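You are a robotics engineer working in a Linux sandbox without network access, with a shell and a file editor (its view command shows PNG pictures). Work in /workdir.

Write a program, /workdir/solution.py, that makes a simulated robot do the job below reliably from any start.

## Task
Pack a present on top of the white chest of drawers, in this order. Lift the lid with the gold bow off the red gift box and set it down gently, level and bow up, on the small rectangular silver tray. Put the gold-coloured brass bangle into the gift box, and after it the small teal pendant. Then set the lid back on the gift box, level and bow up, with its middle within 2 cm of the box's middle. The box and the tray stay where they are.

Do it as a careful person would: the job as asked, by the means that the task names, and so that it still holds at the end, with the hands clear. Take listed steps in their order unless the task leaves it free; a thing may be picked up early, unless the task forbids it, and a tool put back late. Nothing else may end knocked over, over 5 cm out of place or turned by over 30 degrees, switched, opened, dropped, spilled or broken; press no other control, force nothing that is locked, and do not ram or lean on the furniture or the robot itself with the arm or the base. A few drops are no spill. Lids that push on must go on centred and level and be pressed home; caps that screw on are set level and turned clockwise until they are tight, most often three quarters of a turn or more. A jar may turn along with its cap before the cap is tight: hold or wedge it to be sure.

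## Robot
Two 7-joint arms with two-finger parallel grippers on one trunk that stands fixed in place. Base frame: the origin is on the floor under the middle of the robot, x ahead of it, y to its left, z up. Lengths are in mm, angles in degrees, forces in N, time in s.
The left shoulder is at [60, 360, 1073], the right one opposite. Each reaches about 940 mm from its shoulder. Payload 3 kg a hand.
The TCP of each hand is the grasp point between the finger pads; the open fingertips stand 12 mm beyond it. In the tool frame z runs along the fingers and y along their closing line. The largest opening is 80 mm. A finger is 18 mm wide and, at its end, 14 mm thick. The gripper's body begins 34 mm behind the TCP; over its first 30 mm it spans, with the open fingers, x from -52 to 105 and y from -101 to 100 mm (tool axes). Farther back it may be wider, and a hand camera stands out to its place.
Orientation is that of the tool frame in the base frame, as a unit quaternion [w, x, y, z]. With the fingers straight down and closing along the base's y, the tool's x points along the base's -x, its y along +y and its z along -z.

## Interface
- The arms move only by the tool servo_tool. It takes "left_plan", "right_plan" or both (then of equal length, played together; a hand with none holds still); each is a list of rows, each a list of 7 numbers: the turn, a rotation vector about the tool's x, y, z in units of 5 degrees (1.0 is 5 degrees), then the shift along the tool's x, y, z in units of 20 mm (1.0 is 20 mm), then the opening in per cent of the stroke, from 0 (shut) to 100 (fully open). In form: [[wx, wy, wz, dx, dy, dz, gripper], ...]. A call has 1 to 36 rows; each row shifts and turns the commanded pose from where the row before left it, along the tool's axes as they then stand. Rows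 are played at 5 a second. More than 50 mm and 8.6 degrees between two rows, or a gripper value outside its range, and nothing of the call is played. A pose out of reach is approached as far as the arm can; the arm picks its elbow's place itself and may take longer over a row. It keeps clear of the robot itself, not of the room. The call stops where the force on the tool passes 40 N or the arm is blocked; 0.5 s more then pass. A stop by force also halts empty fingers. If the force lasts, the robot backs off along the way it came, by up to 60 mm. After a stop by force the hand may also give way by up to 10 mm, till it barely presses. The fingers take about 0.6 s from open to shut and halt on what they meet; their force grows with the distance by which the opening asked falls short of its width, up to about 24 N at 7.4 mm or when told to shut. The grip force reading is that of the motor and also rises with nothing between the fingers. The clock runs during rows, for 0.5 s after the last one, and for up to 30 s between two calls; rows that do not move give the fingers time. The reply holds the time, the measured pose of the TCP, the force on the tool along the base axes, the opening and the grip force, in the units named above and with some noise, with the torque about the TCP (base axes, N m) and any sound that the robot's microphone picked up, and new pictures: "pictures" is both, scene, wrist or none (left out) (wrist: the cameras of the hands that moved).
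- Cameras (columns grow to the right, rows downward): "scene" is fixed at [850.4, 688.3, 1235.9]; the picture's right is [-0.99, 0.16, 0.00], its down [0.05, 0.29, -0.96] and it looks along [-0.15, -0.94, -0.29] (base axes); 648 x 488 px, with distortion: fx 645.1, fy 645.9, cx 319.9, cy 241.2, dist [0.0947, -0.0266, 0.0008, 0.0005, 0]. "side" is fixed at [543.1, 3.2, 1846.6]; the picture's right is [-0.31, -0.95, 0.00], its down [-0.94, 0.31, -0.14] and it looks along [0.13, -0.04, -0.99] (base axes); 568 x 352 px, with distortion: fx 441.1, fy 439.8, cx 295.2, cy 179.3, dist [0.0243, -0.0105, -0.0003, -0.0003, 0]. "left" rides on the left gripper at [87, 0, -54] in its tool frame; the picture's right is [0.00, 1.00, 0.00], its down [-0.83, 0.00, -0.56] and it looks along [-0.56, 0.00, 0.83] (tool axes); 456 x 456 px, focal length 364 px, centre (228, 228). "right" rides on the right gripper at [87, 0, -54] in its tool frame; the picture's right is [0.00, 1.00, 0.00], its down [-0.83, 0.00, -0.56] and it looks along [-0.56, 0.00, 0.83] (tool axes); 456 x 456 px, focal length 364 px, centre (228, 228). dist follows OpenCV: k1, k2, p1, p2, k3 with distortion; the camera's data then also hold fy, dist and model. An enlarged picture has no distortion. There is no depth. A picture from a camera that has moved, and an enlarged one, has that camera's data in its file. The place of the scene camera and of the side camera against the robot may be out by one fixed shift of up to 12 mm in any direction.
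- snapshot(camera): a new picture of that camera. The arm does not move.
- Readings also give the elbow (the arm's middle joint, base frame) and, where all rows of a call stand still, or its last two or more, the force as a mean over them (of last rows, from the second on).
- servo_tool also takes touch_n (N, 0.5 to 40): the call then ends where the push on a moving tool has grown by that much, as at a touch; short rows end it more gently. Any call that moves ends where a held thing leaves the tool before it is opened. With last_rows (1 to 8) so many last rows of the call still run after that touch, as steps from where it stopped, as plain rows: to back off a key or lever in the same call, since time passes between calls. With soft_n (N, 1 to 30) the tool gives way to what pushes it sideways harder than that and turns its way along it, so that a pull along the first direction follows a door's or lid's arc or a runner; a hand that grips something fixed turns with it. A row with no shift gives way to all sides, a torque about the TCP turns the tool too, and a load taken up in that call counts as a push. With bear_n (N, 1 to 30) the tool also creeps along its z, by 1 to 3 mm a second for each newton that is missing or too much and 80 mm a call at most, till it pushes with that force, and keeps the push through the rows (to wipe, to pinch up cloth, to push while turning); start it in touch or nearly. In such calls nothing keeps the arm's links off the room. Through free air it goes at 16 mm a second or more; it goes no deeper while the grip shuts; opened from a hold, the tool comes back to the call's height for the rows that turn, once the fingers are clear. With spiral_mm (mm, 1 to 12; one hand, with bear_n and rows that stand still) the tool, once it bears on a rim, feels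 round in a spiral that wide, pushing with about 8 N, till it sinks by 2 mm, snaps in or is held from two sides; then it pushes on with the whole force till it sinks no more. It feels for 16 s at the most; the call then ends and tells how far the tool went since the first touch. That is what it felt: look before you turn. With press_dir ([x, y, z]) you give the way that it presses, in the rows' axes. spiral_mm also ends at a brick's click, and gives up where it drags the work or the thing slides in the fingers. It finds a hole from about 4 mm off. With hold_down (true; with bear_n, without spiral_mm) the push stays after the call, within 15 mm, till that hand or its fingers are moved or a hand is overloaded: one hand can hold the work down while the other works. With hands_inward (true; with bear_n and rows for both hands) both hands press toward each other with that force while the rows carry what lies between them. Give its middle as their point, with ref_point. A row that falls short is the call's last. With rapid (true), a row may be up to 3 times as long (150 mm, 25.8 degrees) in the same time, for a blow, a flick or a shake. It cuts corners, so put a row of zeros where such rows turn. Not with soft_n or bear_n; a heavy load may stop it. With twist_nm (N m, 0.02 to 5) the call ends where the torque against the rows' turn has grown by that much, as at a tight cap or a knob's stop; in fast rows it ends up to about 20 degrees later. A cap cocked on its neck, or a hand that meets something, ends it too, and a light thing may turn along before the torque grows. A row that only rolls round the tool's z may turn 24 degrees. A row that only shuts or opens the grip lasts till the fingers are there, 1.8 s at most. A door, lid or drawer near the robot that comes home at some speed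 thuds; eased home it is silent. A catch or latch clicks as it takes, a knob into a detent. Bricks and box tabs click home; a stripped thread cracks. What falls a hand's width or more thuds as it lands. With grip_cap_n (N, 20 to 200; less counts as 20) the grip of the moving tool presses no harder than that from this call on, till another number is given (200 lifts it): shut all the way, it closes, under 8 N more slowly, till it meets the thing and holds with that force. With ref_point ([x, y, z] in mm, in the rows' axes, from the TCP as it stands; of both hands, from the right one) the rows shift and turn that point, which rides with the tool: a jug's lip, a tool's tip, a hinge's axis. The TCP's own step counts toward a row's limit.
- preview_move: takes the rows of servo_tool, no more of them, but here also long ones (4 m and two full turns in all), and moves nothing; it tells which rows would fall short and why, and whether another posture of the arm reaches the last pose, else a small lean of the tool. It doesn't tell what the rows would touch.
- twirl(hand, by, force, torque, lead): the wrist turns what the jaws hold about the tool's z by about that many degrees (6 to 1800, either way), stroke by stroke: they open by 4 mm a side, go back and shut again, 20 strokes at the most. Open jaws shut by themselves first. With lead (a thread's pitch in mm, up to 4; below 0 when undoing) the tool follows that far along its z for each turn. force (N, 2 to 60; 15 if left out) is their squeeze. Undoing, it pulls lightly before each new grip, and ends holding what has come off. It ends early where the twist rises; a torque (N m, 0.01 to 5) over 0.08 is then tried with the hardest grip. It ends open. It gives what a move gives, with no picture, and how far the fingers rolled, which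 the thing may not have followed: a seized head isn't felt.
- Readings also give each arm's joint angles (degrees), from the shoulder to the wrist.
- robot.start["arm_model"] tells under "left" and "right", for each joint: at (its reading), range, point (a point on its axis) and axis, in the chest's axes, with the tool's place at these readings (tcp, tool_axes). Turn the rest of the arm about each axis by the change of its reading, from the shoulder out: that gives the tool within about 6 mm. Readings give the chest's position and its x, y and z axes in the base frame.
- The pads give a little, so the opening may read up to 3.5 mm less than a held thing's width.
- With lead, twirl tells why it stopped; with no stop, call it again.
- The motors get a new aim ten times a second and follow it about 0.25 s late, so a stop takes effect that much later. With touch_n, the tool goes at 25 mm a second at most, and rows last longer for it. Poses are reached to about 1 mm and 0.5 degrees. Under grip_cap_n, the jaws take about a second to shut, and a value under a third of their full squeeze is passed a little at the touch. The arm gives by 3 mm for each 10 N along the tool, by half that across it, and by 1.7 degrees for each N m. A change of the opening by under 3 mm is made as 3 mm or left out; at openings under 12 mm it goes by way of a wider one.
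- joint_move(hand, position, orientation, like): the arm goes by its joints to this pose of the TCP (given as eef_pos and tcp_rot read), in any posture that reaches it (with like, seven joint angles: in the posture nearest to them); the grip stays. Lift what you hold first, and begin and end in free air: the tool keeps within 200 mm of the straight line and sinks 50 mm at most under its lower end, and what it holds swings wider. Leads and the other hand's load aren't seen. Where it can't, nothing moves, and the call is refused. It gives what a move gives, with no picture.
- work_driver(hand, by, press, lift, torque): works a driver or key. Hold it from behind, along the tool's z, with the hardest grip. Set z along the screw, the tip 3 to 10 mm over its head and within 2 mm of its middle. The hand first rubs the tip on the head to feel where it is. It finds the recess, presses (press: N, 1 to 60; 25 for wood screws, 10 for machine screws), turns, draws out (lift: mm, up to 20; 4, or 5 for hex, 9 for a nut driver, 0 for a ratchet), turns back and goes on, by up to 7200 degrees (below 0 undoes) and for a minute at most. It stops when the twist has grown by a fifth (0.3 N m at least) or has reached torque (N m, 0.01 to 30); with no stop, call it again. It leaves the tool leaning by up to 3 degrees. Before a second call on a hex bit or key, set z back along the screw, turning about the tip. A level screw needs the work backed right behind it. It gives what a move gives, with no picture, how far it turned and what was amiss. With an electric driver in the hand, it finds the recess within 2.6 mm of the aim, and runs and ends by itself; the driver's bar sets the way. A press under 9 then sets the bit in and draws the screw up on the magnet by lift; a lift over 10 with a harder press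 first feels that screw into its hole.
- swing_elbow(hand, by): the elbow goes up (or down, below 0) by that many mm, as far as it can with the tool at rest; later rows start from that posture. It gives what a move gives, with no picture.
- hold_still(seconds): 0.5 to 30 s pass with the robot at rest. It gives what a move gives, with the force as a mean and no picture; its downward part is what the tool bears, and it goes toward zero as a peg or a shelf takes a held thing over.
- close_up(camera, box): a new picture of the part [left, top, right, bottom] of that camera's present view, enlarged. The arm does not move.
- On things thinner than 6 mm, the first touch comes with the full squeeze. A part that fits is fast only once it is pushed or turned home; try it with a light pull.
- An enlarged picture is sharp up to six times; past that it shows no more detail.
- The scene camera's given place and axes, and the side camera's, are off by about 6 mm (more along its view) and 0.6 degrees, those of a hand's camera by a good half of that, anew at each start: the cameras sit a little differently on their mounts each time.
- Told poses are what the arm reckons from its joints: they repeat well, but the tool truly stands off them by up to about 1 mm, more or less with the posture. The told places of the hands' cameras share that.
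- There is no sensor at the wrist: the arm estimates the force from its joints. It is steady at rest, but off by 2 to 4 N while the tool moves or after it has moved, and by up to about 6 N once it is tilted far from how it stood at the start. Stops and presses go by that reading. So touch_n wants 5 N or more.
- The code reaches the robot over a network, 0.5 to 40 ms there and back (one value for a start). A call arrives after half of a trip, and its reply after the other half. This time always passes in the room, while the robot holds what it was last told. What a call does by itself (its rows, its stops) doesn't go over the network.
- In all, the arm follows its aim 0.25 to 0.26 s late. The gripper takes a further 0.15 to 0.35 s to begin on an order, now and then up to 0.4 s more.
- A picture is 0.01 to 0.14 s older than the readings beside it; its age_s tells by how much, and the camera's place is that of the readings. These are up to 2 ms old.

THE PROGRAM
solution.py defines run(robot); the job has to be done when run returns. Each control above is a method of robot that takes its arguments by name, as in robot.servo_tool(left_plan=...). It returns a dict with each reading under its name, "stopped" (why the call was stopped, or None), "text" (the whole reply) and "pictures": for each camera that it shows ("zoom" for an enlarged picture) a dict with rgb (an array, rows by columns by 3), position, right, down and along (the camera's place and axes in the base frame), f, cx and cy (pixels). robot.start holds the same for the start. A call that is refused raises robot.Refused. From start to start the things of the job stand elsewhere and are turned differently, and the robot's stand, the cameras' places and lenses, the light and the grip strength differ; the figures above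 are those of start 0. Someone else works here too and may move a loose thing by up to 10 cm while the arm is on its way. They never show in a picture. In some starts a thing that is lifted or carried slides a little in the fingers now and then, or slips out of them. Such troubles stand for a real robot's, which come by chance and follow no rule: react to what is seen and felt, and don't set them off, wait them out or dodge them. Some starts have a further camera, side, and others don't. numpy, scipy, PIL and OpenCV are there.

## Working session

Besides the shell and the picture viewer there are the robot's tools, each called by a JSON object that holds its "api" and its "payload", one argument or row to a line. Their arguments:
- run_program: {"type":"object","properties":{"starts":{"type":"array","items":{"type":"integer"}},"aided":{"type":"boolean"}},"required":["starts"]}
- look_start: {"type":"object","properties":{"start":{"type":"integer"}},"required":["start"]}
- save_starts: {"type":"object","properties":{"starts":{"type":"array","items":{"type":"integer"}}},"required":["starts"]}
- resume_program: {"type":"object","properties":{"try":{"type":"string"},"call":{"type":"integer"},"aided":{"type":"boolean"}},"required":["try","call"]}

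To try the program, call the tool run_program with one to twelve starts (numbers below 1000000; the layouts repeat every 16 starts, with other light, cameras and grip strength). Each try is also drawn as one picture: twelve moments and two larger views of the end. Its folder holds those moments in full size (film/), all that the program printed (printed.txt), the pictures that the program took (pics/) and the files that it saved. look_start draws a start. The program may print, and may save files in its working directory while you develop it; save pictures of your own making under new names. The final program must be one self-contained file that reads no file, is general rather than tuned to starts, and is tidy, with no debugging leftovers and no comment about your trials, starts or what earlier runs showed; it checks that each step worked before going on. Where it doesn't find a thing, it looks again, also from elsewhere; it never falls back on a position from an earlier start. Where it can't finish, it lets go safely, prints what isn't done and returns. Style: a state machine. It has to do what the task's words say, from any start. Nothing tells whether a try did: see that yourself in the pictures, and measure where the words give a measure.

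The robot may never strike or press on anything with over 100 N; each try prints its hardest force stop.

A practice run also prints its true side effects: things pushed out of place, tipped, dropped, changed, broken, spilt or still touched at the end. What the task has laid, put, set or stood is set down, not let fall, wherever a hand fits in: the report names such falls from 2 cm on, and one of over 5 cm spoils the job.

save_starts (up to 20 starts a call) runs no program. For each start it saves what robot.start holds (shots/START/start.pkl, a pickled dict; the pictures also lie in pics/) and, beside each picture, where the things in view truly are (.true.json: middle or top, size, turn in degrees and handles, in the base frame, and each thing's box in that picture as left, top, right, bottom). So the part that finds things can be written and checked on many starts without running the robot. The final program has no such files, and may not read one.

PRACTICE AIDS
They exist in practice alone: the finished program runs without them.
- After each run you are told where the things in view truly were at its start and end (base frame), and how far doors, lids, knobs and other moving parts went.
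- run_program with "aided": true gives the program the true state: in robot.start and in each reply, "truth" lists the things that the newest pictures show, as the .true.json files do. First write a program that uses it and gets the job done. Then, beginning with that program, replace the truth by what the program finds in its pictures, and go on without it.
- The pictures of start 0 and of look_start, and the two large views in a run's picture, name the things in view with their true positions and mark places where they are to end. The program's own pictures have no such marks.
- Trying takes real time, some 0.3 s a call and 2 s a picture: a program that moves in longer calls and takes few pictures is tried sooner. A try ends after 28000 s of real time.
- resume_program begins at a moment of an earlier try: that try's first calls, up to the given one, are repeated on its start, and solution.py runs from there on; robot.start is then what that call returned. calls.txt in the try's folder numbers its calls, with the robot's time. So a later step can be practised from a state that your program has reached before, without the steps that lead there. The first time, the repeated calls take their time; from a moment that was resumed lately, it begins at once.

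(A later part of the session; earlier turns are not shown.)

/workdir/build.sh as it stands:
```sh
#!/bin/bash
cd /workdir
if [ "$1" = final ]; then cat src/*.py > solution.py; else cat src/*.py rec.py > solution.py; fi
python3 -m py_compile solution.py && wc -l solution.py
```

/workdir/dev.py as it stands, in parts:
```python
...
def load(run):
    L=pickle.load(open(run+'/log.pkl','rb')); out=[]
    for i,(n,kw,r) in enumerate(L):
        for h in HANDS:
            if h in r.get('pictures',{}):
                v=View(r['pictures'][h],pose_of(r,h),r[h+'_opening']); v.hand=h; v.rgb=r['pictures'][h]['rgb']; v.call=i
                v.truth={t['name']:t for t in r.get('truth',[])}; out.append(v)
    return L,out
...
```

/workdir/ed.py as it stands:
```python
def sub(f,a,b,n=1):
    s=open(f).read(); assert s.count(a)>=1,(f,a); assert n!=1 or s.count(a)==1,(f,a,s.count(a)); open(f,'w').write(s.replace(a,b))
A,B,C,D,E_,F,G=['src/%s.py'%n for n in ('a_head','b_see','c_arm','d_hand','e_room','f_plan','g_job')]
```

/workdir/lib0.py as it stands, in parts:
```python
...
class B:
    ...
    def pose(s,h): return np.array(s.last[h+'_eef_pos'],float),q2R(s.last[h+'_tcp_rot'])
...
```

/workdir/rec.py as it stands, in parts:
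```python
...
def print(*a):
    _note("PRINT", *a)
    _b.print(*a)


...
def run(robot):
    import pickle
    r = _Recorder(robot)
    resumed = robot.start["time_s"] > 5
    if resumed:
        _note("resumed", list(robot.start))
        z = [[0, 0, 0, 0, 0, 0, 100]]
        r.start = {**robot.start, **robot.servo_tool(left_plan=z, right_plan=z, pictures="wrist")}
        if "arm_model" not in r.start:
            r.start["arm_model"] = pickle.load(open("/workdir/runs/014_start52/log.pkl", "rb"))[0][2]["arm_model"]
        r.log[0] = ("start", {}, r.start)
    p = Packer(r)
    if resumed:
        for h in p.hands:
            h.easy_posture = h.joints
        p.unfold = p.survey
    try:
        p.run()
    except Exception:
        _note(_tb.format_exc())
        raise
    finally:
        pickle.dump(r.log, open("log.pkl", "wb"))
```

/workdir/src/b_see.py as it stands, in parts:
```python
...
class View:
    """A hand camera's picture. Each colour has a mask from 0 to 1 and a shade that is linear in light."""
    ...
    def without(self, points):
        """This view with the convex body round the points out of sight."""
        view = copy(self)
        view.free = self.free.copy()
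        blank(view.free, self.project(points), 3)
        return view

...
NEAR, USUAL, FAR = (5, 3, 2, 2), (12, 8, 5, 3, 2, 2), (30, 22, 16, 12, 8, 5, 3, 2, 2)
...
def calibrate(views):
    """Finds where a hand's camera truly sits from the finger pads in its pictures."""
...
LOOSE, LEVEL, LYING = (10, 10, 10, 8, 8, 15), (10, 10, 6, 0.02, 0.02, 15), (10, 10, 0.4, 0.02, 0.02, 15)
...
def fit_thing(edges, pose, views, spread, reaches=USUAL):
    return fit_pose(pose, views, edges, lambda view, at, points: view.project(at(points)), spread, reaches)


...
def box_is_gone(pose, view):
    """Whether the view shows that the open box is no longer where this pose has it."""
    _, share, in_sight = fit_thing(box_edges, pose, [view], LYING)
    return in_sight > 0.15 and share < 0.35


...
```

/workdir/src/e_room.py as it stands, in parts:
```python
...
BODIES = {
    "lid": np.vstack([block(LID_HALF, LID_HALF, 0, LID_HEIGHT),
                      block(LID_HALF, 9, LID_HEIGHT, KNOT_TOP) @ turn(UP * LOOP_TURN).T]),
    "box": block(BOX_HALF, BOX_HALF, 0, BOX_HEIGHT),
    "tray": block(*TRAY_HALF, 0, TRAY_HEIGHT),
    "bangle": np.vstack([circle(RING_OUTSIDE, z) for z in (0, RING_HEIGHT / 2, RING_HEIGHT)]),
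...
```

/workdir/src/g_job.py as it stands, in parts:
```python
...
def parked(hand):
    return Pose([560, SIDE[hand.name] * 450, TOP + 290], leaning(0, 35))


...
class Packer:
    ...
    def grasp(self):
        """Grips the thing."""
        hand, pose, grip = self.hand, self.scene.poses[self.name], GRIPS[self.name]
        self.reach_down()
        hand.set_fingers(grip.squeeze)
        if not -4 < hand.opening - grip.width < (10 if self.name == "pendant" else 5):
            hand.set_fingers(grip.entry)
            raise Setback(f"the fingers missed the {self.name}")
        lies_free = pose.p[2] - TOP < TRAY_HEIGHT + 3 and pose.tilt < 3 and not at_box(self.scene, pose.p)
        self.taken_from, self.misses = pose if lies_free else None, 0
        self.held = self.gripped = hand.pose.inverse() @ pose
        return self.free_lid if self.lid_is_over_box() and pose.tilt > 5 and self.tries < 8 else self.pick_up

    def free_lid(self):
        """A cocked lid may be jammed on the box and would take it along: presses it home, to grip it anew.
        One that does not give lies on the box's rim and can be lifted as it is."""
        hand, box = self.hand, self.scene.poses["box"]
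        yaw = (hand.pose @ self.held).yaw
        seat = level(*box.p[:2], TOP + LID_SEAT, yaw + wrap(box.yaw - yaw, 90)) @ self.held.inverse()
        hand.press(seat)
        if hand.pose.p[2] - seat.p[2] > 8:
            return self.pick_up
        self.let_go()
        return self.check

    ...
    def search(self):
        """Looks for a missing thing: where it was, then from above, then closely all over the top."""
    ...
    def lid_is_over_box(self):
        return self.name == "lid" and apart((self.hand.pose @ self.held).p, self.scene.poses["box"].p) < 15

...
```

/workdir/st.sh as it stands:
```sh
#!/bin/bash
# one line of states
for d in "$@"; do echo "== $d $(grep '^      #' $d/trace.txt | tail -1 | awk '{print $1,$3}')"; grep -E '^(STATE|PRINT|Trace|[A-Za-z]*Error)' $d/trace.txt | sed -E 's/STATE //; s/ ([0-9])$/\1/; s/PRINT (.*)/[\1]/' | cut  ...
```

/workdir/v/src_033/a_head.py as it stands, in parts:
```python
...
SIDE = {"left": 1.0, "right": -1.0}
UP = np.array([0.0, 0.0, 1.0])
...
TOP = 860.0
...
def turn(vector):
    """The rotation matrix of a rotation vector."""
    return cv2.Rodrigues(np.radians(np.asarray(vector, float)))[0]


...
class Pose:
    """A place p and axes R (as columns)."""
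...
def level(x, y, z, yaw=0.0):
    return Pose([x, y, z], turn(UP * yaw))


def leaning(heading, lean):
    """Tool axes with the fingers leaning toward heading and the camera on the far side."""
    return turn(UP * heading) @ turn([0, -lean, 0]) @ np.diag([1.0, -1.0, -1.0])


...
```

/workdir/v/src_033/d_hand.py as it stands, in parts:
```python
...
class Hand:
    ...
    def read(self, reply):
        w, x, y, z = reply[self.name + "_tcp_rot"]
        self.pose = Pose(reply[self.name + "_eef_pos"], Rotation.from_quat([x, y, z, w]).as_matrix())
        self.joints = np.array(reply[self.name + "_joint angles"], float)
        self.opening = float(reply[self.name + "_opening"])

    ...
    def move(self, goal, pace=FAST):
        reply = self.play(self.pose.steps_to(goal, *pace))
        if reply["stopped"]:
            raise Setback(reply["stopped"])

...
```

```bash
cd /workdir && grep -H -B3 'box_is_gone True' runs/03*/trace.txt | cut -c1-170; python3 - <<'E'
from ed import *
sub(B,'''    """Whether the view shows that the open box is no longer where this pose has it."""
    _, share, in_sight = fit_thing(box_edges, pose, [view], LYING)
    return in_sight > 0.15 and share < 0.35
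''','''    """Whether the view shows that the open box is no longer at or near this pose."""
    fits = [fit_thing(box_edges, pose, [view], LYING, reaches) for reaches in (USUAL, FAR)]
    return fits[0][2] > 0.15 and all(share < 0.35 for _, share, _ in fits)
''')
sub(G,'''        return self.free_lid if self.lid_is_over_box() and pose.tilt > 5 and self.tries < 8 else self.pick_up
''','''        return self.free_lid if self.lid_is_over_box() and 5 < pose.tilt < 18 and self.tries < 8 else self.pick_up
''')
sub(G,'''        """A cocked lid may be jammed on the box and would take it along: presses it home, to grip it anew.
        One that does not give lies on the box's rim and can be lifted as it is."""''','''        """A slightly cocked lid may be jammed on the box and would take it along: presses it home, to grip it anew.
        One that does not give lies on the box's rim and can be lifted as it is."""''')
E
./build.sh; cat > t35.py <<'E'
import pickle,re,glob,os,sys,numpy as np
src=''.join(open(f).read() for f in sorted(glob.glob('src/*.py'))); ns={}; exec(src,ns); globals().update(ns)
def tool(r,h):
    w,x,y,z=r[h+'_tcp_rot']; return Pose(r[h+'_eef_pos'],Rotation.from_quat([x,y,z,w]).as_matrix())
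for run in sorted(glob.glob('runs/03[1-4]_*')):
    T=open(run+'/trace.txt').read().split('\n')
    if not any('box_is_gone' in l for l in T): continue
    L=pickle.load(open(run+'/log.pkl','rb')); pics=[]; mounts=None
    for i,l in enumerate(T):
        m=re.match(r'\s+#(\d+) (\w) .*PIC',l)
        if m: pics.append((int(m[1]),'left' if m[2]=='l' else 'right'))
        if 'box_is_gone' in l:
            k,h=pics[-1]
            own=[kk for kk,hh in pics[:6] if hh==h]
            mount=calibrate([View(L[q][2]['pictures'][h],tool(L[q][2],h),L[q][2][h+'_opening']) for q in ([0] if 'pictures' in L[0][2] and h in L[0][2]['pictures'] else [])+own])
            v=View(L[k][2]['pictures'][h],tool(L[k][2],h),L[k][2][h+'_opening'],mount)
            m=re.findall(r'\[([-\d., ]+)\] yaw (\S+) tilt (\S+)',T[i-1])[-1]
            hp=np.array(re.search(r'held \[(.*?)\]',T[i-1])[1].split(),float)
            p=np.array(m[0].split(','),float); yaw,tilt=float(m[1]),float(m[2])
            ax=v.tool.R[:,1]
            cands=[Pose(p,turn(ax*s*tilt)@turn(UP*yaw)) for s in (1,-1)]
            lid=max(cands,key=lambda c: fit_thing(held_lid_edges,c,[v],(1,1,1,1,1,1),NEAR)[1])
            v=v.without(lid(BODIES['lid']))
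            b=re.search(r'\[([-\d., ]+)\] yaw (\S+)',l); bp=level(*np.array(b[1].split(','),float)[:2],TOP,float(b[2]))
            print(run,k,l.split()[1],'->',box_is_gone(bp,v),[(f[0].p.round(0).tolist(),round(f[1],2),round(f[2],2)) for f in (fit_thing(box_edges,bp,[v],LYING,r) for r in (USUAL,FAR))])
E
python3 t35.py
```

```text
runs/032_start139/trace.txt-      #37 l t=129 n=2 [763.5, -27.5, 978.1] op 15.1 F[0, -1, -1] q[28, 40, 4, 82, -41, 35, -115] 
runs/032_start139/trace.txt-      #38 l t=129 n=1 [763.6, -27.8, 978.6] op 15.1 F[-1, -2, -1] q[28, 40, 4, 82, -41, 35, -115] PIC 
runs/032_start139/trace.txt-    still_held True held [-31.7  -0.5  49.2]   nfit 2 [765.8, -27.1, 920.1] yaw 6.0 tilt 10.1 1.00 0.43 | [765.7, -27.1, 920.1] yaw 6.0 tilt 1
runs/032_start139/trace.txt:    box_is_gone True nfit 1 [801.2, -22.7, 860.0] yaw 1.9 tilt 0.0 0.00 0.37
--
runs/034_start156/trace.txt-      #54 r t=93 n=2 [780.2, -26.1, 967.2] op 15.3 F[-1, -1, 1] q[49, 42, -32, 95, -38, 2, -114] 
runs/034_start156/trace.txt-      #55 r t=94 n=1 [780.2, -26.3, 967.3] op 15.3 F[-2, -1, 1] q[49, 42, -32, 95, -38, 2, -114] PIC 
runs/034_start156/trace.txt-    still_held True held [-45.5   0.2  24.7]   nfit 2 [769.9, -27.2, 916.6] yaw 3.9 tilt 18.0 1.00 0.24 | [769.9, -27.2, 916.6] yaw 3.9 tilt 1
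runs/034_start156/trace.txt:    box_is_gone True nfit 1 [819.8, -25.3, 860.0] yaw 0.4 tilt 0.0 0.00 0.37
1806 solution.py
runs/031_start139 51 False -> False [([801.0, -23.0, 861.0], 1.0, np.float64(0.45)), ([801.0, -23.0, 861.0], 1.0, np.float64(0.45))]
runs/032_start139 38 True -> True [([801.0, -23.0, 860.0], 0.0, np.float64(0.37)), ([801.0, -23.0, 860.0], 0.0, np.float64(0.37))]
runs/032_start139 59 False -> False [([803.0, -24.0, 860.0], 1.0, np.float64(0.45)), ([803.0, -24.0, 860.0], 1.0, np.float64(0.45))]
runs/033_start141 34 False -> False [([792.0, -25.0, 859.0], 1.0, np.float64(0.46)), ([792.0, -25.0, 859.0], 1.0, np.float64(0.46))]
runs/033_start142 34 False -> False [([852.0, 15.0, 860.0], 1.0, np.float64(0.43)), ([852.0, 15.0, 860.0], 1.0, np.float64(0.43))]
runs/033_start143 34 False -> False [([850.0, -76.0, 860.0], 1.0, np.float64(0.46)), ([850.0, -76.0, 860.0], 1.0, np.float64(0.46))]
runs/033_start144 34 False -> False [([833.0, -75.0, 860.0], 1.0, np.float64(0.39)), ([833.0, -75.0, 860.0], 1.0, np.float64(0.39))]
runs/033_start145 34 False -> False [([910.0, -76.0, 861.0], 1.0, np.float64(0.37)), ([910.0, -76.0, 861.0], 1.0, np.float64(0.37))]
runs/033_start146 36 False -> False [([838.0, -25.0, 860.0], 1.0, np.float64(0.44)), ([838.0, -25.0, 860.0], 1.0, np.float64(0.44))]
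runs/033_start147 33 False -> False [([802.0, -74.0, 860.0], 1.0, np.float64(0.46)), ([802.0, -74.0, 860.0], 1.0, np.float64(0.46))]
runs/033_start147 133 False -> False [([802.0, -74.0, 860.0], 1.0, np.float64(0.42)), ([802.0, -74.0, 860.0], 1.0, np.float64(0.43))]
runs/033_start148 34 False -> False [([802.0, 14.0, 861.0], 1.0, np.float64(0.46)), ([802.0, 14.0, 861.0], 1.0, np.float64(0.46))]
runs/033_start149 33 False -> False [([850.0, 10.0, 860.0], 1.0, np.float64(0.43)), ([850.0, 10.0, 860.0], 1.0, np.float64(0.43))]
runs/033_start150 32 False -> False [([810.0, -26.0, 860.0], 1.0, np.float64(0.35)), ([810.0, -26.0, 860.0], 1.0, np.float64(0.35))]
runs/033_start151 34 False -> False [([854.0, -125.0, 860.0], 1.0, np.float64(0.44)), ([854.0, -125.0, 860.0], 1.0, np.float64(0.44))]
runs/033_start152 36 False -> False [([908.0, -74.0, 860.0], 1.0, np.float64(0.39)), ([908.0, -74.0, 860.0], 1.0, np.float64(0.39))]
runs/034_start153 33 False -> False [([750.0, 31.0, 859.0], 1.0, np.float64(0.47)), ([750.0, 31.0, 859.0], 1.0, np.float64(0.47))]
runs/034_start154 35 False -> False [([869.0, -75.0, 860.0], 1.0, np.float64(0.44)), ([869.0, -75.0, 860.0], 1.0, np.float64(0.44))]
runs/034_start155 34 False -> False [([800.0, -23.0, 859.0], 1.0, np.float64(0.45)), ([800.0, -23.0, 859.0], 1.0, np.float64(0.45))]
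runs/034_start156 55 True -> False [([820.0, -25.0, 860.0], 0.0, np.float64(0.37)), ([803.0, -24.0, 860.0], 0.5, np.float64(0.11))]
runs/034_start156 63 False -> False [([820.0, -25.0, 860.0], 0.0, 0.0), ([820.0, -25.0, 860.0], 0.0, 0.0)]
runs/034_start157 35 False -> False [([792.0, -25.0, 860.0], 1.0, np.float64(0.45)), ([792.0, -25.0, 860.0], 1.0, np.float64(0.45))]
runs/034_start158 34 False -> False [([850.0, 12.0, 860.0], 1.0, np.float64(0.44)), ([850.0, 12.0, 860.0], 1.0, np.float64(0.44))]
runs/034_start159 35 False -> False [([849.0, -75.0, 859.0], 1.0, np.float64(0.46)), ([849.0, -75.0, 859.0], 1.0, np.float64(0.46))]
runs/034_start160 32 False -> False [([833.0, -75.0, 860.0], 1.0, np.float64(0.41)), ([833.0, -75.0, 860.0], 1.0, np.float64(0.41))]
runs/034_start161 34 False -> False [([908.0, -74.0, 860.0], 1.0, np.float64(0.38)), ([908.0, -74.0, 860.0], 1.0, np.float64(0.38))]
runs/034_start162 36 False -> False [([841.0, -25.0, 860.0], 1.0, np.float64(0.43)), ([841.0, -25.0, 860.0], 1.0, np.float64(0.43))]
runs/034_start163 34 False -> False [([800.0, -72.0, 859.0], 1.0, np.float64(0.46)), ([800.0, -72.0, 859.0], 1.0, np.float64(0.46))]
runs/034_start164 34 False -> False [([800.0, 12.0, 859.0], 1.0, np.float64(0.47)), ([800.0, 12.0, 859.0], 1.0, np.float64(0.47))]
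```

```bash
cd /workdir && sed -n 30,42p runs/034_start156/calls.txt | cut -c1-150
```

```text
30 57.6 s servo_tool
31 59.0 s servo_tool
32 60.9 s servo_tool
33 61.6 s servo_tool
34 63.1 s servo_tool
35 63.9 s servo_tool
36 65.1 s servo_tool
37 65.8 s servo_tool
38 67.2 s servo_tool
39 67.9 s servo_tool
40 69.6 s servo_tool
41 70.4 s servo_tool
42 71.5 s servo_tool
```

{"api": "resume_program", "payload": {
  "try": "034_start156",
  "call": 35
}}

```text
start 156: the program ran to its end; ended at 78 s after 11 calls; force stops 1, the hardest at 40 N; side effects: none; picture: runs/035_start156/film.png
truly, at the start (base frame, mm): box lid middle [820.0, -25.0, 892.0], turned -180.0 degrees; silver tray top [730.0, 165.0, 864.0], turned 177.0 degrees; brass bangle middle [588.0, -105.0, 868.0], turned -130.0 degrees; gift box middle [820.0, -25.0, 876.0], turned -180.0 degrees; teal resin pendant middle [940.0, -170.0, 863.0], turned 34.0 degrees; rubber stamp middle [691.0, -250.0, 899.0], turned -90.0 degrees; kitchen scale tare button middle [584.0, 275.0, 879.0], slid to -0.0 (shut 0.0, open 2.0); ink pad middle [741.0, -370.0, 868.0], turned -90.0 degrees; kitchen scale middle [670.0, 330.0, 869.0], turned -90.0 degrees; bottom right small parts cabinet drawer middle [915.0, -145.0, 1160.0], slid to 0.0 (shut 0.0, open 125.0); silver hook clasp middle [877.0, 153.0, 1230.0], turned -100.0 degrees; middle right small parts cabinet drawer middle [915.0, -145.0, 1257.0], slid to 0.0 (shut 0.0, open 125.0); bottom third small parts cabinet drawer middle [915.0, -48.0, 1160.0], slid to 0.0 (shut 0.0, open 125.0); silver display tray middle [730.0, 165.0, 864.0], turned 177.0 degrees; pencil middle [883.0, -374.0, 949.0], turned -29.0 degrees; middle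 third small parts cabinet drawer middle [915.0, -48.0, 1257.0], slid to 0.0 (shut 0.0, open 125.0)
truly, at the end (base frame, mm): box lid middle [838.0, -26.0, 901.0], turned 180.0 degrees; silver tray top [730.0, 165.0, 864.0], turned 177.0 degrees; brass bangle middle [588.0, -105.0, 868.0], turned -130.0 degrees; gift box middle [820.0, -26.0, 876.0], turned 180.0 degrees; teal resin pendant middle [940.0, -170.0, 863.0], turned 34.0 degrees; rubber stamp middle [691.0, -250.0, 899.0], turned -90.0 degrees; bottom right small parts cabinet drawer middle [915.0, -145.0, 1160.0], slid to 0.0 (shut 0.0, open 125.0); bottom third small parts cabinet drawer middle [915.0, -48.0, 1160.0], slid to 0.0 (shut 0.0, open 125.0); bottom second small parts cabinet drawer middle [915.0, 49.0, 1160.0], slid to 0.0 (shut 0.0, open 125.0); pencil middle [883.0, -374.0, 949.0], turned -29.0 degrees; middle right small parts cabinet drawer middle [915.0, -145.0, 1257.0], slid to 0.0 (shut 0.0, open 125.0); ink pad middle [741.0, -370.0, 868.0], turned -90.0 degrees; middle third small parts cabinet drawer middle [915.0, -48.0, 1257.0], slid to 0.0 (shut 0.0, open 125.0); marker pen middle [913.0, -373.0, 931.0], turned 17.0 degrees; pen middle [935.0, -376.0, 935.0], turned -152.0 degrees; pen middle [886.0, -405.0, 935.0], turned 29.0 degrees
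truly, parts that move: kitchen scale tare button slides from 0 (shut) to 2 (open) mm: -0 at the start, -0 to -0 on the way, -0 at the end; bottom right small parts cabinet drawer slides from 0 (shut) to 125 (open) mm: 0 at the start, 0 to 0 on the way, 0 at the end; middle right small parts cabinet drawer slides from 0 (shut) to 125 (open) mm: 0 at the start, 0 to 0 on the way, 0 at the end; bottom third small parts cabinet drawer slides from 0 (shut) to 125 (open) mm: 0 at the start, 0 to 0 on the way, 0 at the end; middle third small parts cabinet drawer slides from 0 (shut) to 125 (open) mm: 0 at the start, 0 to 0 on the way, 0 at the end; bottom left small parts cabinet drawer slides from 0 (shut) to 125 (open) mm: 0 at the start, 0 to 0 on the way, 0 at the end; middle left small parts cabinet drawer slides from 0 (shut) to 125 (open) mm: 0 at the start, 0 to 0 on the way, 0 at the end; top left small parts cabinet drawer slides from 0 (shut) to 125 (open) mm: 0 at the start, 0 to 0 on the way, 0 at the end
Setback: stopped in row 5 (right hand): the force on the tool passed its limit at 40 N (the readings are from after the stop); the commanded pose is now the measured one
Not done: the lid onto the tray; the bangle into the box; the pendant into the box; the lid onto the box
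```

```bash
cd /workdir && cut -c1-200 runs/035_start156/trace.txt
```

```text
resumed ['stopped', 'text', 'time_s', 'left_eef_pos', 'left_tcp_rot', 'left_ft_force', 'left_mean force', 'left_torque', 'left_opening', 'left_grasp_force', 'left_joint angles', 'left_elbow', 'right_e
STATE survey 0
      #1 l t=66 n=2 [560.5, 449.6, 1150.0] op 80.0 F[0, 0, 3] q[15, -27, -26, 145, -11, 25, -183] 
      #2 l t=68 n=4 [650.2, 449.5, 1245.4] op 80.0 F[2, 0, 1] q[23, -16, -30, 126, -4, 24, -187] 
      #3 l t=68 n=1 [650.0, 449.7, 1245.1] op 80.0 F[2, 0, 1] q[23, -17, -30, 126, -4, 23, -186] PIC 
      #4 l t=70 n=5 [650.1, 261.4, 1245.5] op 80.0 F[2, 2, 1] q[19, -14, -9, 125, -21, 25, -154] 
      #5 l t=71 n=1 [650.1, 260.3, 1245.5] op 80.0 F[2, 1, 2] q[19, -14, -9, 125, -21, 25, -155] PIC 
      #6 l t=72 n=5 [650.8, 70.3, 1245.2] op 80.0 F[2, 2, 2] q[23, -2, 6, 110, -35, 36, -129] 
      #7 l t=73 n=1 [650.3, 69.7, 1245.4] op 80.0 F[2, 2, 2] q[23, -2, 6, 110, -35, 36, -129] PIC 
      #8 l t=76 n=11 [559.6, 450.6, 1150.6] op 80.0 F[2, 0, 2] q[19, -28, -30, 144, -15, 26, -180] 
      #9 r t=77 n=2 [818.7, -25.5, 958.0] op 80.0 F[-1, -1, 0] q[22, 48, 4, 71, -18, 39, -148] 
      #10 r t=78 n=14 [775.1, -120.5, 1007.2] op 80.0 F[-1, -1, -1] q[15, 29, 4, 96, -20, 30, -151] STOP stopped in row 5 (right hand): the force on the tool passed its limit at 40 N (the readings are
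PRINT Setback: stopped in row 5 (right hand): the force on the tool passed its limit at 40 N (the readings are from after the stop); the commanded pose is now the measured one
STATE recover 0
STATE give_up 0
PRINT Not done: the lid onto the tray; the bangle into the box; the pendant into the box; the lid onto the box
```

```bash
cd /workdir && python3 - <<'E'
from ed import *
sub('rec.py','''        for h in p.hands:
            h.easy_posture = h.joints
''','''        for h in p.hands:
            if h.pose.p[0] > 700:
                h.move(Pose([620, h.pose.p[1], h.pose.p[2] + 25], h.pose.R))
                h.move(Pose([640, SIDE[h.name] * 260, TOP + 230], leaning(0, 35)))
                h.move(parked(h))
            h.easy_posture = h.joints
''')
E
./build.sh
```

```text
1810 solution.py
```

{"api": "resume_program", "payload": {
  "try": "034_start156",
  "call": 35
}}

```text
start 156: the program ran to its end; ended at 289 s after 142 calls; force stops 0; side effects: none; picture: runs/036_start156/film.png
truly, at the start (base frame, mm): box lid middle [820.0, -25.0, 892.0], turned -180.0 degrees; silver tray top [730.0, 165.0, 864.0], turned 177.0 degrees; brass bangle middle [588.0, -105.0, 868.0], turned -130.0 degrees; gift box middle [820.0, -25.0, 876.0], turned -180.0 degrees; teal resin pendant middle [940.0, -170.0, 863.0], turned 34.0 degrees; rubber stamp middle [691.0, -250.0, 899.0], turned -90.0 degrees; kitchen scale tare button middle [584.0, 275.0, 879.0], slid to -0.0 (shut 0.0, open 2.0); ink pad middle [741.0, -370.0, 868.0], turned -90.0 degrees; kitchen scale middle [670.0, 330.0, 869.0], turned -90.0 degrees; bottom right small parts cabinet drawer middle [915.0, -145.0, 1160.0], slid to 0.0 (shut 0.0, open 125.0); silver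 hook clasp middle [877.0, 153.0, 1230.0], turned -100.0 degrees; middle right small parts cabinet drawer middle [915.0, -145.0, 1257.0], slid to 0.0 (shut 0.0, open 125.0); bottom third small parts cabinet drawer middle [915.0, -48.0, 1160.0], slid to 0.0 (shut 0.0, open 125.0); silver display tray middle [730.0, 165.0, 864.0], turned 177.0 degrees; pencil middle [883.0, -374.0, 949.0], turned -29.0 degrees; middle third small parts cabinet drawer middle [915.0, -48.0, 1257.0], slid to 0.0 (shut 0.0, open 125.0)
truly, at the end (base frame, mm): box lid middle [822.0, -22.0, 892.0], turned -179.0 degrees; silver tray top [730.0, 165.0, 864.0], turned 177.0 degrees; brass bangle middle [823.0, -21.0, 872.0], turned -136.0 degrees; gift box middle [822.0, -22.0, 876.0], turned -179.0 degrees; teal resin pendant middle [819.0, -19.0, 867.0], turned 55.0 degrees; kitchen scale middle [670.0, 330.0, 869.0], turned -90.0 degrees; kitchen scale tare button middle [584.0, 275.0, 879.0], slid to -0.0 (shut 0.0, open 2.0); ink pad middle [741.0, -370.0, 868.0], turned -90.0 degrees; rubber stamp middle [691.0, -250.0, 899.0], turned -90.0 degrees; pencil middle [883.0, -374.0, 949.0], turned -29.0 degrees; pen middle [886.0, -405.0, 935.0], turned 29.0 degrees; pen middle [909.0, -418.0, 935.0], turned 91.0 degrees; marker pen middle [913.0, -373.0, 931.0], turned 17.0 degrees; pen pot middle [911.0, -390.0, 909.0], turned -90.0 degrees; pen middle [935.0, -376.0, 935.0], turned -152.0 degrees; silver display tray middle [730.0, 165.0, 864.0], turned 177.0 degrees
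truly, parts that move: kitchen scale tare button slides from 0 (shut) to 2 (open) mm: -0 at the start, -0 to -0 on the way, -0 at the end; bottom right small parts cabinet drawer slides from 0 (shut) to 125 (open) mm: 0 at the start, 0 to 0 on the way, 0 at the end; middle right small parts cabinet drawer slides from 0 (shut) to 125 (open) mm: 0 at the start, 0 to 0 on the way, 0 at the end; bottom third small parts cabinet drawer slides from 0 (shut) to 125 (open) mm: 0 at the start, 0 to 0 on the way, 0 at the end; middle third small parts cabinet drawer slides from 0 (shut) to 125 (open) mm: 0 at the start, 0 to 0 on the way, 0 at the end; bottom second small parts cabinet drawer slides from 0 (shut) to 125 (open) mm: 0 at the start, 0 to 0 on the way, 0 at the end; top chest drawer slides from 0 (shut) to 373 (open) mm: 0 at the start, 0 to 0 on the way, 0 at the end; bottom left small parts cabinet drawer slides from 0 (shut) to 125 (open) mm: 0 at the start, 0 to 0 on the way, 0 at the end
Setback: the lid stopped short of its seat
The present is packed.
```

```bash
cd /workdir && ./st.sh runs/036_start156; sed -n '/STATE choose 0/,/STATE check 0/p' runs/036_start156/trace.txt | cut -c1-200 | head -60
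```

```text
== runs/036_start156 #141 t=289
survey0 choose0 approach0 choose0 approach0 grasp0 pick_up0 leave_box0 carry0 set_down0 check0 choose0 approach1 grasp1 pick_up1 carry1 set_down1 check1 choose1 approach2 grasp2 pick_up2 carry2 set_down2 check2 choose2 approach3 grasp3 pick_up3 carry3 set_down3 [Setback: the lid stopped short of its seat] recover3 carry3 set_down3 check3 choose3 finish3 [The present is packed.] 
STATE choose 0
    plan lid right score 28 lean 30 head 4
STATE approach 0
      #20 r t=106 n=2 [559.3, -449.5, 1149.2] op 38.2 F[-3, -1, 0] q[21, -28, -31, 144, -17, 26, -179] 
      #21 r t=110 n=12 [695.5, -34.6, 970.7] op 38.2 F[-1, -1, 0] q[34, 26, -7, 108, -25, 21, -134] 
      #22 r t=111 n=1 [694.7, -32.2, 963.2] op 38.2 F[-2, -1, 2] q[34, 26, -7, 108, -25, 20, -134] 
      #23 r t=112 n=3 [774.6, -32.4, 964.4] op 38.2 F[-3, -1, 2] q[27, 38, -2, 89, -20, 26, -142] 
      #24 r t=113 n=1 [775.4, -33.1, 956.0] op 38.2 F[-2, 0, 0] q[29, 38, -4, 90, -19, 25, -143] 
      #25 r t=114 n=1 [775.5, -33.4, 955.8] op 38.2 F[-2, -1, 0] q[29, 38, -4, 90, -19, 25, -143] PIC 
    locate lid -> [828.4, -26.6, 875.9] yaw -0.0 tilt 22.0   nfit 12 [828.4, -26.6, 875.9] yaw -0.0 tilt 22.0 0.76 1.00 | [825.5, -26.7, 865.9] yaw -0.1 tilt 0.0 0.31 1.00
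STATE choose 0
    plan lid right score 2 lean 28 head 3
STATE approach 0
      #26 r t=115 n=2 [775.5, -33.4, 955.8] op 38.2 F[-2, -1, 0] q[29, 38, -4, 90, -19, 25, -143] 
      #27 r t=116 n=1 [775.1, -33.4, 962.2] op 38.2 F[-2, 0, 2] q[28, 38, -4, 90, -19, 26, -143] 
      #28 r t=117 n=1 [799.7, -29.1, 963.6] op 38.2 F[-3, -1, 1] q[26, 42, -2, 81, -16, 31, -146] 
      #29 r t=118 n=1 [799.5, -28.8, 963.6] op 38.2 F[-3, -1, 1] q[26, 42, -2, 81, -16, 31, -146] PIC 
    locate lid -> [828.4, -26.5, 875.8] yaw -0.0 tilt 22.6   nfit 2 [828.4, -26.5, 875.8] yaw -0.0 tilt 22.6 0.78 0.89 | [825.9, -26.2, 866.0] yaw -0.3 tilt 0.0 0.28 0.87
      #30 r t=118 n=2 [843.7, -27.1, 954.2] op 38.2 F[-3, 0, 2] q[24, 53, 0, 63, -14, 39, -150] 
      #31 r t=119 n=1 [843.9, -27.1, 953.9] op 38.2 F[-3, -1, 2] q[24, 53, 0, 63, -14, 39, -150] PIC 
    locate lid -> [829.1, -26.9, 875.9] yaw 0.2 tilt 23.7   nfit 2 [829.1, -26.9, 875.9] yaw 0.2 tilt 23.7 0.79 0.70 | [826.8, -25.3, 866.0] yaw -2.8 tilt 0.0 0.30 0.72
STATE grasp 0
      #32 r t=120 n=1 [845.4, -26.7, 953.3] op 38.2 F[-3, -2, 2] q[24, 54, 1, 61, -14, 40, -150] 
      #33 r t=124 n=18 [844.8, -25.7, 923.4] op 38.2 F[-1, -1, 3] q[24, 56, 1, 61, -14, 38, -150] 
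      #34 r t=125 n=2 [844.7, -25.7, 923.6] op 15.3 F[-1, -1, 3] q[24, 56, 1, 61, -14, 38, -150] 
STATE pick_up 0
      #35 r t=128 n=12 [824.0, -25.9, 943.4] op 15.3 F[-2, -1, 2] q[42, 50, -26, 84, -30, 4, -122] 
      #36 r t=129 n=3 [824.3, -26.3, 962.8] op 15.3 F[-2, -1, -2] q[41, 48, -25, 84, -30, 5, -123] 
      #37 r t=130 n=1 [824.1, -25.9, 962.6] op 15.3 F[-3, -1, -2] q[41, 48, -25, 84, -30, 5, -123] PIC 
    still_held True held [-35.    0.5  36.2]   nfit 2 [829.3, -26.0, 912.5] yaw 2.9 tilt 1.5 1.00 0.41 | [829.3, -26.0, 912.5] yaw 2.8 tilt 1.5 1.00 0.41
STATE leave_box 0
      #38 r t=131 n=2 [788.7, -27.8, 963.5] op 15.3 F[-3, -2, 1] q[49, 44, -33, 94, -30, 1, -120] 
      #39 r t=132 n=1 [789.3, -28.9, 958.2] op 15.3 F[-4, -2, 1] q[49, 45, -33, 94, -30, 1, -119] 
      #40 r t=133 n=1 [789.3, -28.8, 958.1] op 15.3 F[-4, -2, 1] q[49, 45, -33, 94, -30, 1, -119] PIC 
    still_held True held [-35.    0.4  36.2]   nfit 2 [794.5, -28.8, 908.0] yaw 3.1 tilt 1.5 1.00 0.32 | [794.5, -28.8, 908.0] yaw 3.1 tilt 1.4 1.00 0.32
    box_is_gone False nfit 2 [820.5, -26.9, 860.0] yaw 1.7 tilt 0.0 0.96 0.09
STATE carry 0
      #41 r t=136 n=10 [656.3, 96.2, 959.1] op 15.3 F[-3, -1, 1] q[29, 35, 1, 104, -51, -11, -137] 
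      #42 r t=136 n=1 [656.3, 96.3, 958.6] op 15.3 F[-3, -1, 1] q[29, 35, 1, 104, -51, -11, -137] PIC 
    still_held True held [-35.    0.4  36.4]   nfit 2 [659.2, 99.3, 908.3] yaw 40.8 tilt 0.3 1.00 0.42 | [659.2, 99.3, 908.3] yaw 40.8 tilt 0.3 0.99 0.42
STATE set_down 0
      #43 r t=138 n=5 [726.9, 159.0, 958.8] op 15.3 F[-2, -2, 3] q[18, 52, 22, 79, -48, 5, -152] 
      #44 r t=139 n=1 [727.0, 160.0, 939.5] op 15.3 F[-3, -2, 1] q[19, 54, 20, 78, -48, 4, -149] 
      #45 r t=140 n=1 [727.5, 159.8, 938.9] op 15.3 F[-2, -2, 2] q[19, 54, 20, 78, -48, 4, -149] PIC 
    still_held True held [-34.9   0.3  36.3]   nfit 2 [730.2, 162.6, 888.7] yaw 41.1 tilt 0.2 0.99 0.42 | [730.2, 162.6, 888.7] yaw 41.1 tilt 0.2 0.99 0.42
      #46 r t=141 n=1 [726.6, 159.6, 939.5] op 15.3 F[-4, -1, 1] q[20, 53, 19, 78, -49, 3, -149] 
      #47 r t=145 n=26 [726.4, 159.0, 918.2] op 15.3 F[-4, 0, 3] q[22, 55, 16, 78, -46, 1, -150] STOP stopped in row 21 (right hand): the force on the tool changed by as much as was asked; the command
      #48 r t=147 n=2 [726.4, 159.0, 918.2] op 38.4 F[-4, -1, 2] q[22, 55, 16, 78, -46, 1, -150] 
      #49 r t=148 n=3 [727.0, 158.8, 938.3] op 38.4 F[-4, -2, 2] q[20, 53, 18, 79, -46, 3, -151] 
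STATE check 0
STATE choose 0
    plan bangle right score 29 lean 25 head 23
STATE approach 1
      #53 r t=155 n=2 [693.2, 128.6, 958.4] op 12.3 F[-3, -1, 1] q[21, 43, 14, 92, -49, -2, -144] 
      #54 r t=157 n=8 [542.7, -125.3, 958.5] op 12.3 F[-2, 0, 2] q[-17, 2, 41, 145, -14, 8, -165] 
      #55 r t=158 n=1 [543.5, -126.5, 935.5] op 12.3 F[-2, -1, 1] q[-14, 7, 35, 144, -30, 6, -153] 
      #56 r t=158 n=1 [543.4, -126.8, 934.7] op 12.3 F[-2, -1, 1] q[-14, 7, 35, 144, -30, 6, -153] PIC 
    locate bangle -> [588.1, -105.0, 860.0] yaw 0.1 tilt 0.0   nfit 2 [588.2, -105.1, 860.0] yaw 1.1 tilt 2.0 0.86 1.00 | [588.1, -105.0, 859.8] yaw 0.8 tilt 0.0 0.86 1.00
      #57 r t=159 n=2 [586.8, -105.2, 934.4] op 12.3 F[-3, -2, 2] q[-9, 14, 31, 134, -35, 11, -150] 
      #58 r t=160 n=1 [585.9, -105.6, 899.6] op 12.3 F[-2, 0, 1] q[0, 18, 20, 133, -44, 6, -142] 
```

```bash
cd /workdir && cat > t36.py <<'E'
import pickle,re,glob,os,sys,numpy as np
src=''.join(open(f).read() for f in sorted(glob.glob('src/*.py'))); ns={}; exec(src,ns); globals().update(ns)
def tool(r,h):
    w,x,y,z=r[h+'_tcp_rot']; return Pose(r[h+'_eef_pos'],Rotation.from_quat([x,y,z,w]).as_matrix())
out=[]
for run in sorted(glob.glob('runs/02[347]_*')+glob.glob('runs/03[34]_*')):
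    T=open(run+'/trace.txt').read().split('\n')
    L=pickle.load(open(run+'/log.pkl','rb')); pics=[]; mounts={}; n=0
    for i,l in enumerate(T):
        m=re.match(r'\s+#(\d+) (\w) .*PIC',l)
        if m: pics.append((int(m[1]),'left' if m[2]=='l' else 'right'))
        if l.startswith('STATE'): state=l.split()[1]; step=int(l.split()[2]); n=0
        m=re.match(r'\s+locate lid -> \[(.*?)\] yaw (\S+) tilt (\S+)',l)
        if m and state in('approach','check'):
            n+=1
            k,h=pics[-1]
            if h not in mounts:
                own=[kk for kk,hh in pics[:6] if hh==h]
                mounts[h]=calibrate([View(L[q][2]['pictures'][h],tool(L[q][2],h),L[q][2][h+'_opening']) for q in [0]+own])
            out.append((run[5:],k,state,step,n,L[k][2]['pictures'][h],tool(L[k][2],h).p,tool(L[k][2],h).R,L[k][2][h+'_opening'],mounts[h].p,mounts[h].R,np.array(m[1].split(','),float),float(m[2]),float(m[3])))
pickle.dump(out,open('v/lidviews.pkl','wb')); print(len(out))
E
python3 t36.py; cat > t37.py <<'E'
import pickle,re,glob,os,sys,numpy as np,collections
src=''.join(open(f).read() for f in sorted(glob.glob('src/*.py'))); ns={}; exec(src,ns); globals().update(ns)
R=collections.defaultdict(list)
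for run,k,state,step,n,pic,tp,tR,op,mp,mR,p,yaw,tilt in pickle.load(open('v/lidviews.pkl','rb')):
    if tilt>10: continue
    v=View(pic,Pose(tp,tR),op,Pose(mp,mR))
    z=866 if abs(p[2]-866)<1 or (state,step) in (('approach',0),('check',3)) else 869
    a=fit_thing(lid_edges,level(*p[:2],z,yaw),[v],LOOSE); b=fit_thing(lid_edges,level(*a[0].p[:2],z,a[0].yaw),[v],LYING,NEAR)
    R[state,step,n].append((max(a[1],b[1]),run,k,round(a[1],2),round(b[1],2),round(a[2],2),round(a[0].tilt,1),round(a[0].p[2]-z,1)))
for key in sorted(R):
    s=sorted(R[key]); print(key,len(s),np.percentile([x[0] for x in s],[0,10,50,90]).round(2), 'tilt',np.percentile([x[6] for x in s],[50,90,100]).round(1))
    for x in s[:4]: print('    ',x[1:])
E
python3 t37.py
```

```text
354
('approach', 0, 1) 59 [0.74 0.78 0.79 0.82] tilt [0.3 0.6 1. ]
     ('023_start120', 25, 0.74, 0.73, np.float64(0.84), 0.5, np.float64(0.5))
     ('024_start129', 25, 0.75, 0.75, np.float64(0.87), 0.6, np.float64(0.4))
     ('023_start118', 23, 0.76, 0.76, np.float64(0.9), 0.1, np.float64(-0.4))
     ('033_start148', 23, 0.77, 0.77, np.float64(1.0), 0.4, np.float64(0.5))
('approach', 0, 2) 59 [0.7  0.74 0.77 0.81] tilt [0.4 1.5 3.2]
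     ('024_start123', 26, 0.7, 0.7, np.float64(0.72), 0.9, np.float64(0.1))
     ('033_start147', 126, 0.73, 0.73, np.float64(0.71), 0.2, np.float64(-0.1))
     ('033_start146', 29, 0.72, 0.73, np.float64(0.7), 0.3, np.float64(-0.3))
     ('023_start111', 27, 0.74, 0.67, np.float64(0.79), 3.0, np.float64(-1.3))
('approach', 3, 1) 60 [0.71 0.72 0.76 0.78] tilt [0.3 0.6 1.1]
     ('033_start150', 132, 0.71, 0.7, np.float64(1.0), 0.4, np.float64(-0.2))
     ('034_start160', 108, 0.71, 0.69, np.float64(0.87), 1.1, np.float64(-0.5))
     ('023_start118', 131, 0.71, 0.72, np.float64(0.85), 0.7, np.float64(0.0))
     ('033_start144', 111, 0.72, 0.72, np.float64(0.9), 0.5, np.float64(-1.3))
('approach', 3, 2) 60 [0.68 0.7  0.75 0.83] tilt [1.4 3.7 9.7]
     ('034_start153', 117, 0.68, 0.64, np.float64(0.72), 2.0, np.float64(-0.3))
     ('033_start147', 159, 0.68, 0.65, np.float64(0.73), 2.8, np.float64(-1.5))
     ('023_start116', 107, 0.69, 0.66, np.float64(0.72), 0.8, np.float64(-1.1))
     ('024_start131', 166, 0.69, 0.63, np.float64(0.69), 3.0, np.float64(-2.4))
('check', 0, 1) 57 [0.68 0.73 0.76 0.78] tilt [0.3 0.6 3.8]
     ('027_start134', 42, 0.68, 0.67, np.float64(1.0), 0.5, np.float64(-0.1))
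     ('033_start148', 46, 0.68, 0.68, np.float64(1.0), 0.9, np.float64(0.4))
     ('023_start118', 41, 0.69, 0.7, np.float64(1.0), 0.5, np.float64(-0.2))
     ('034_start163', 46, 0.71, 0.71, np.float64(1.0), 0.2, np.float64(-1.4))
('check', 3, 1) 55 [0.74 0.77 0.78 0.81] tilt [0.3 0.6 0.9]
     ('023_start120', 122, 0.74, 0.73, np.float64(0.87), 0.5, np.float64(0.7))
     ('027_start136', 126, 0.76, 0.76, np.float64(0.96), 0.2, np.float64(-0.9))
     ('033_start145', 144, 0.76, 0.76, np.float64(0.96), 0.1, np.float64(0.4))
     ('034_start161', 133, 0.76, 0.76, np.float64(0.92), 0.1, np.float64(-0.1))
```

```bash
cd /workdir && rm -rf v/src_037 && cp -r src v/src_037
```

```text
(no output)
```

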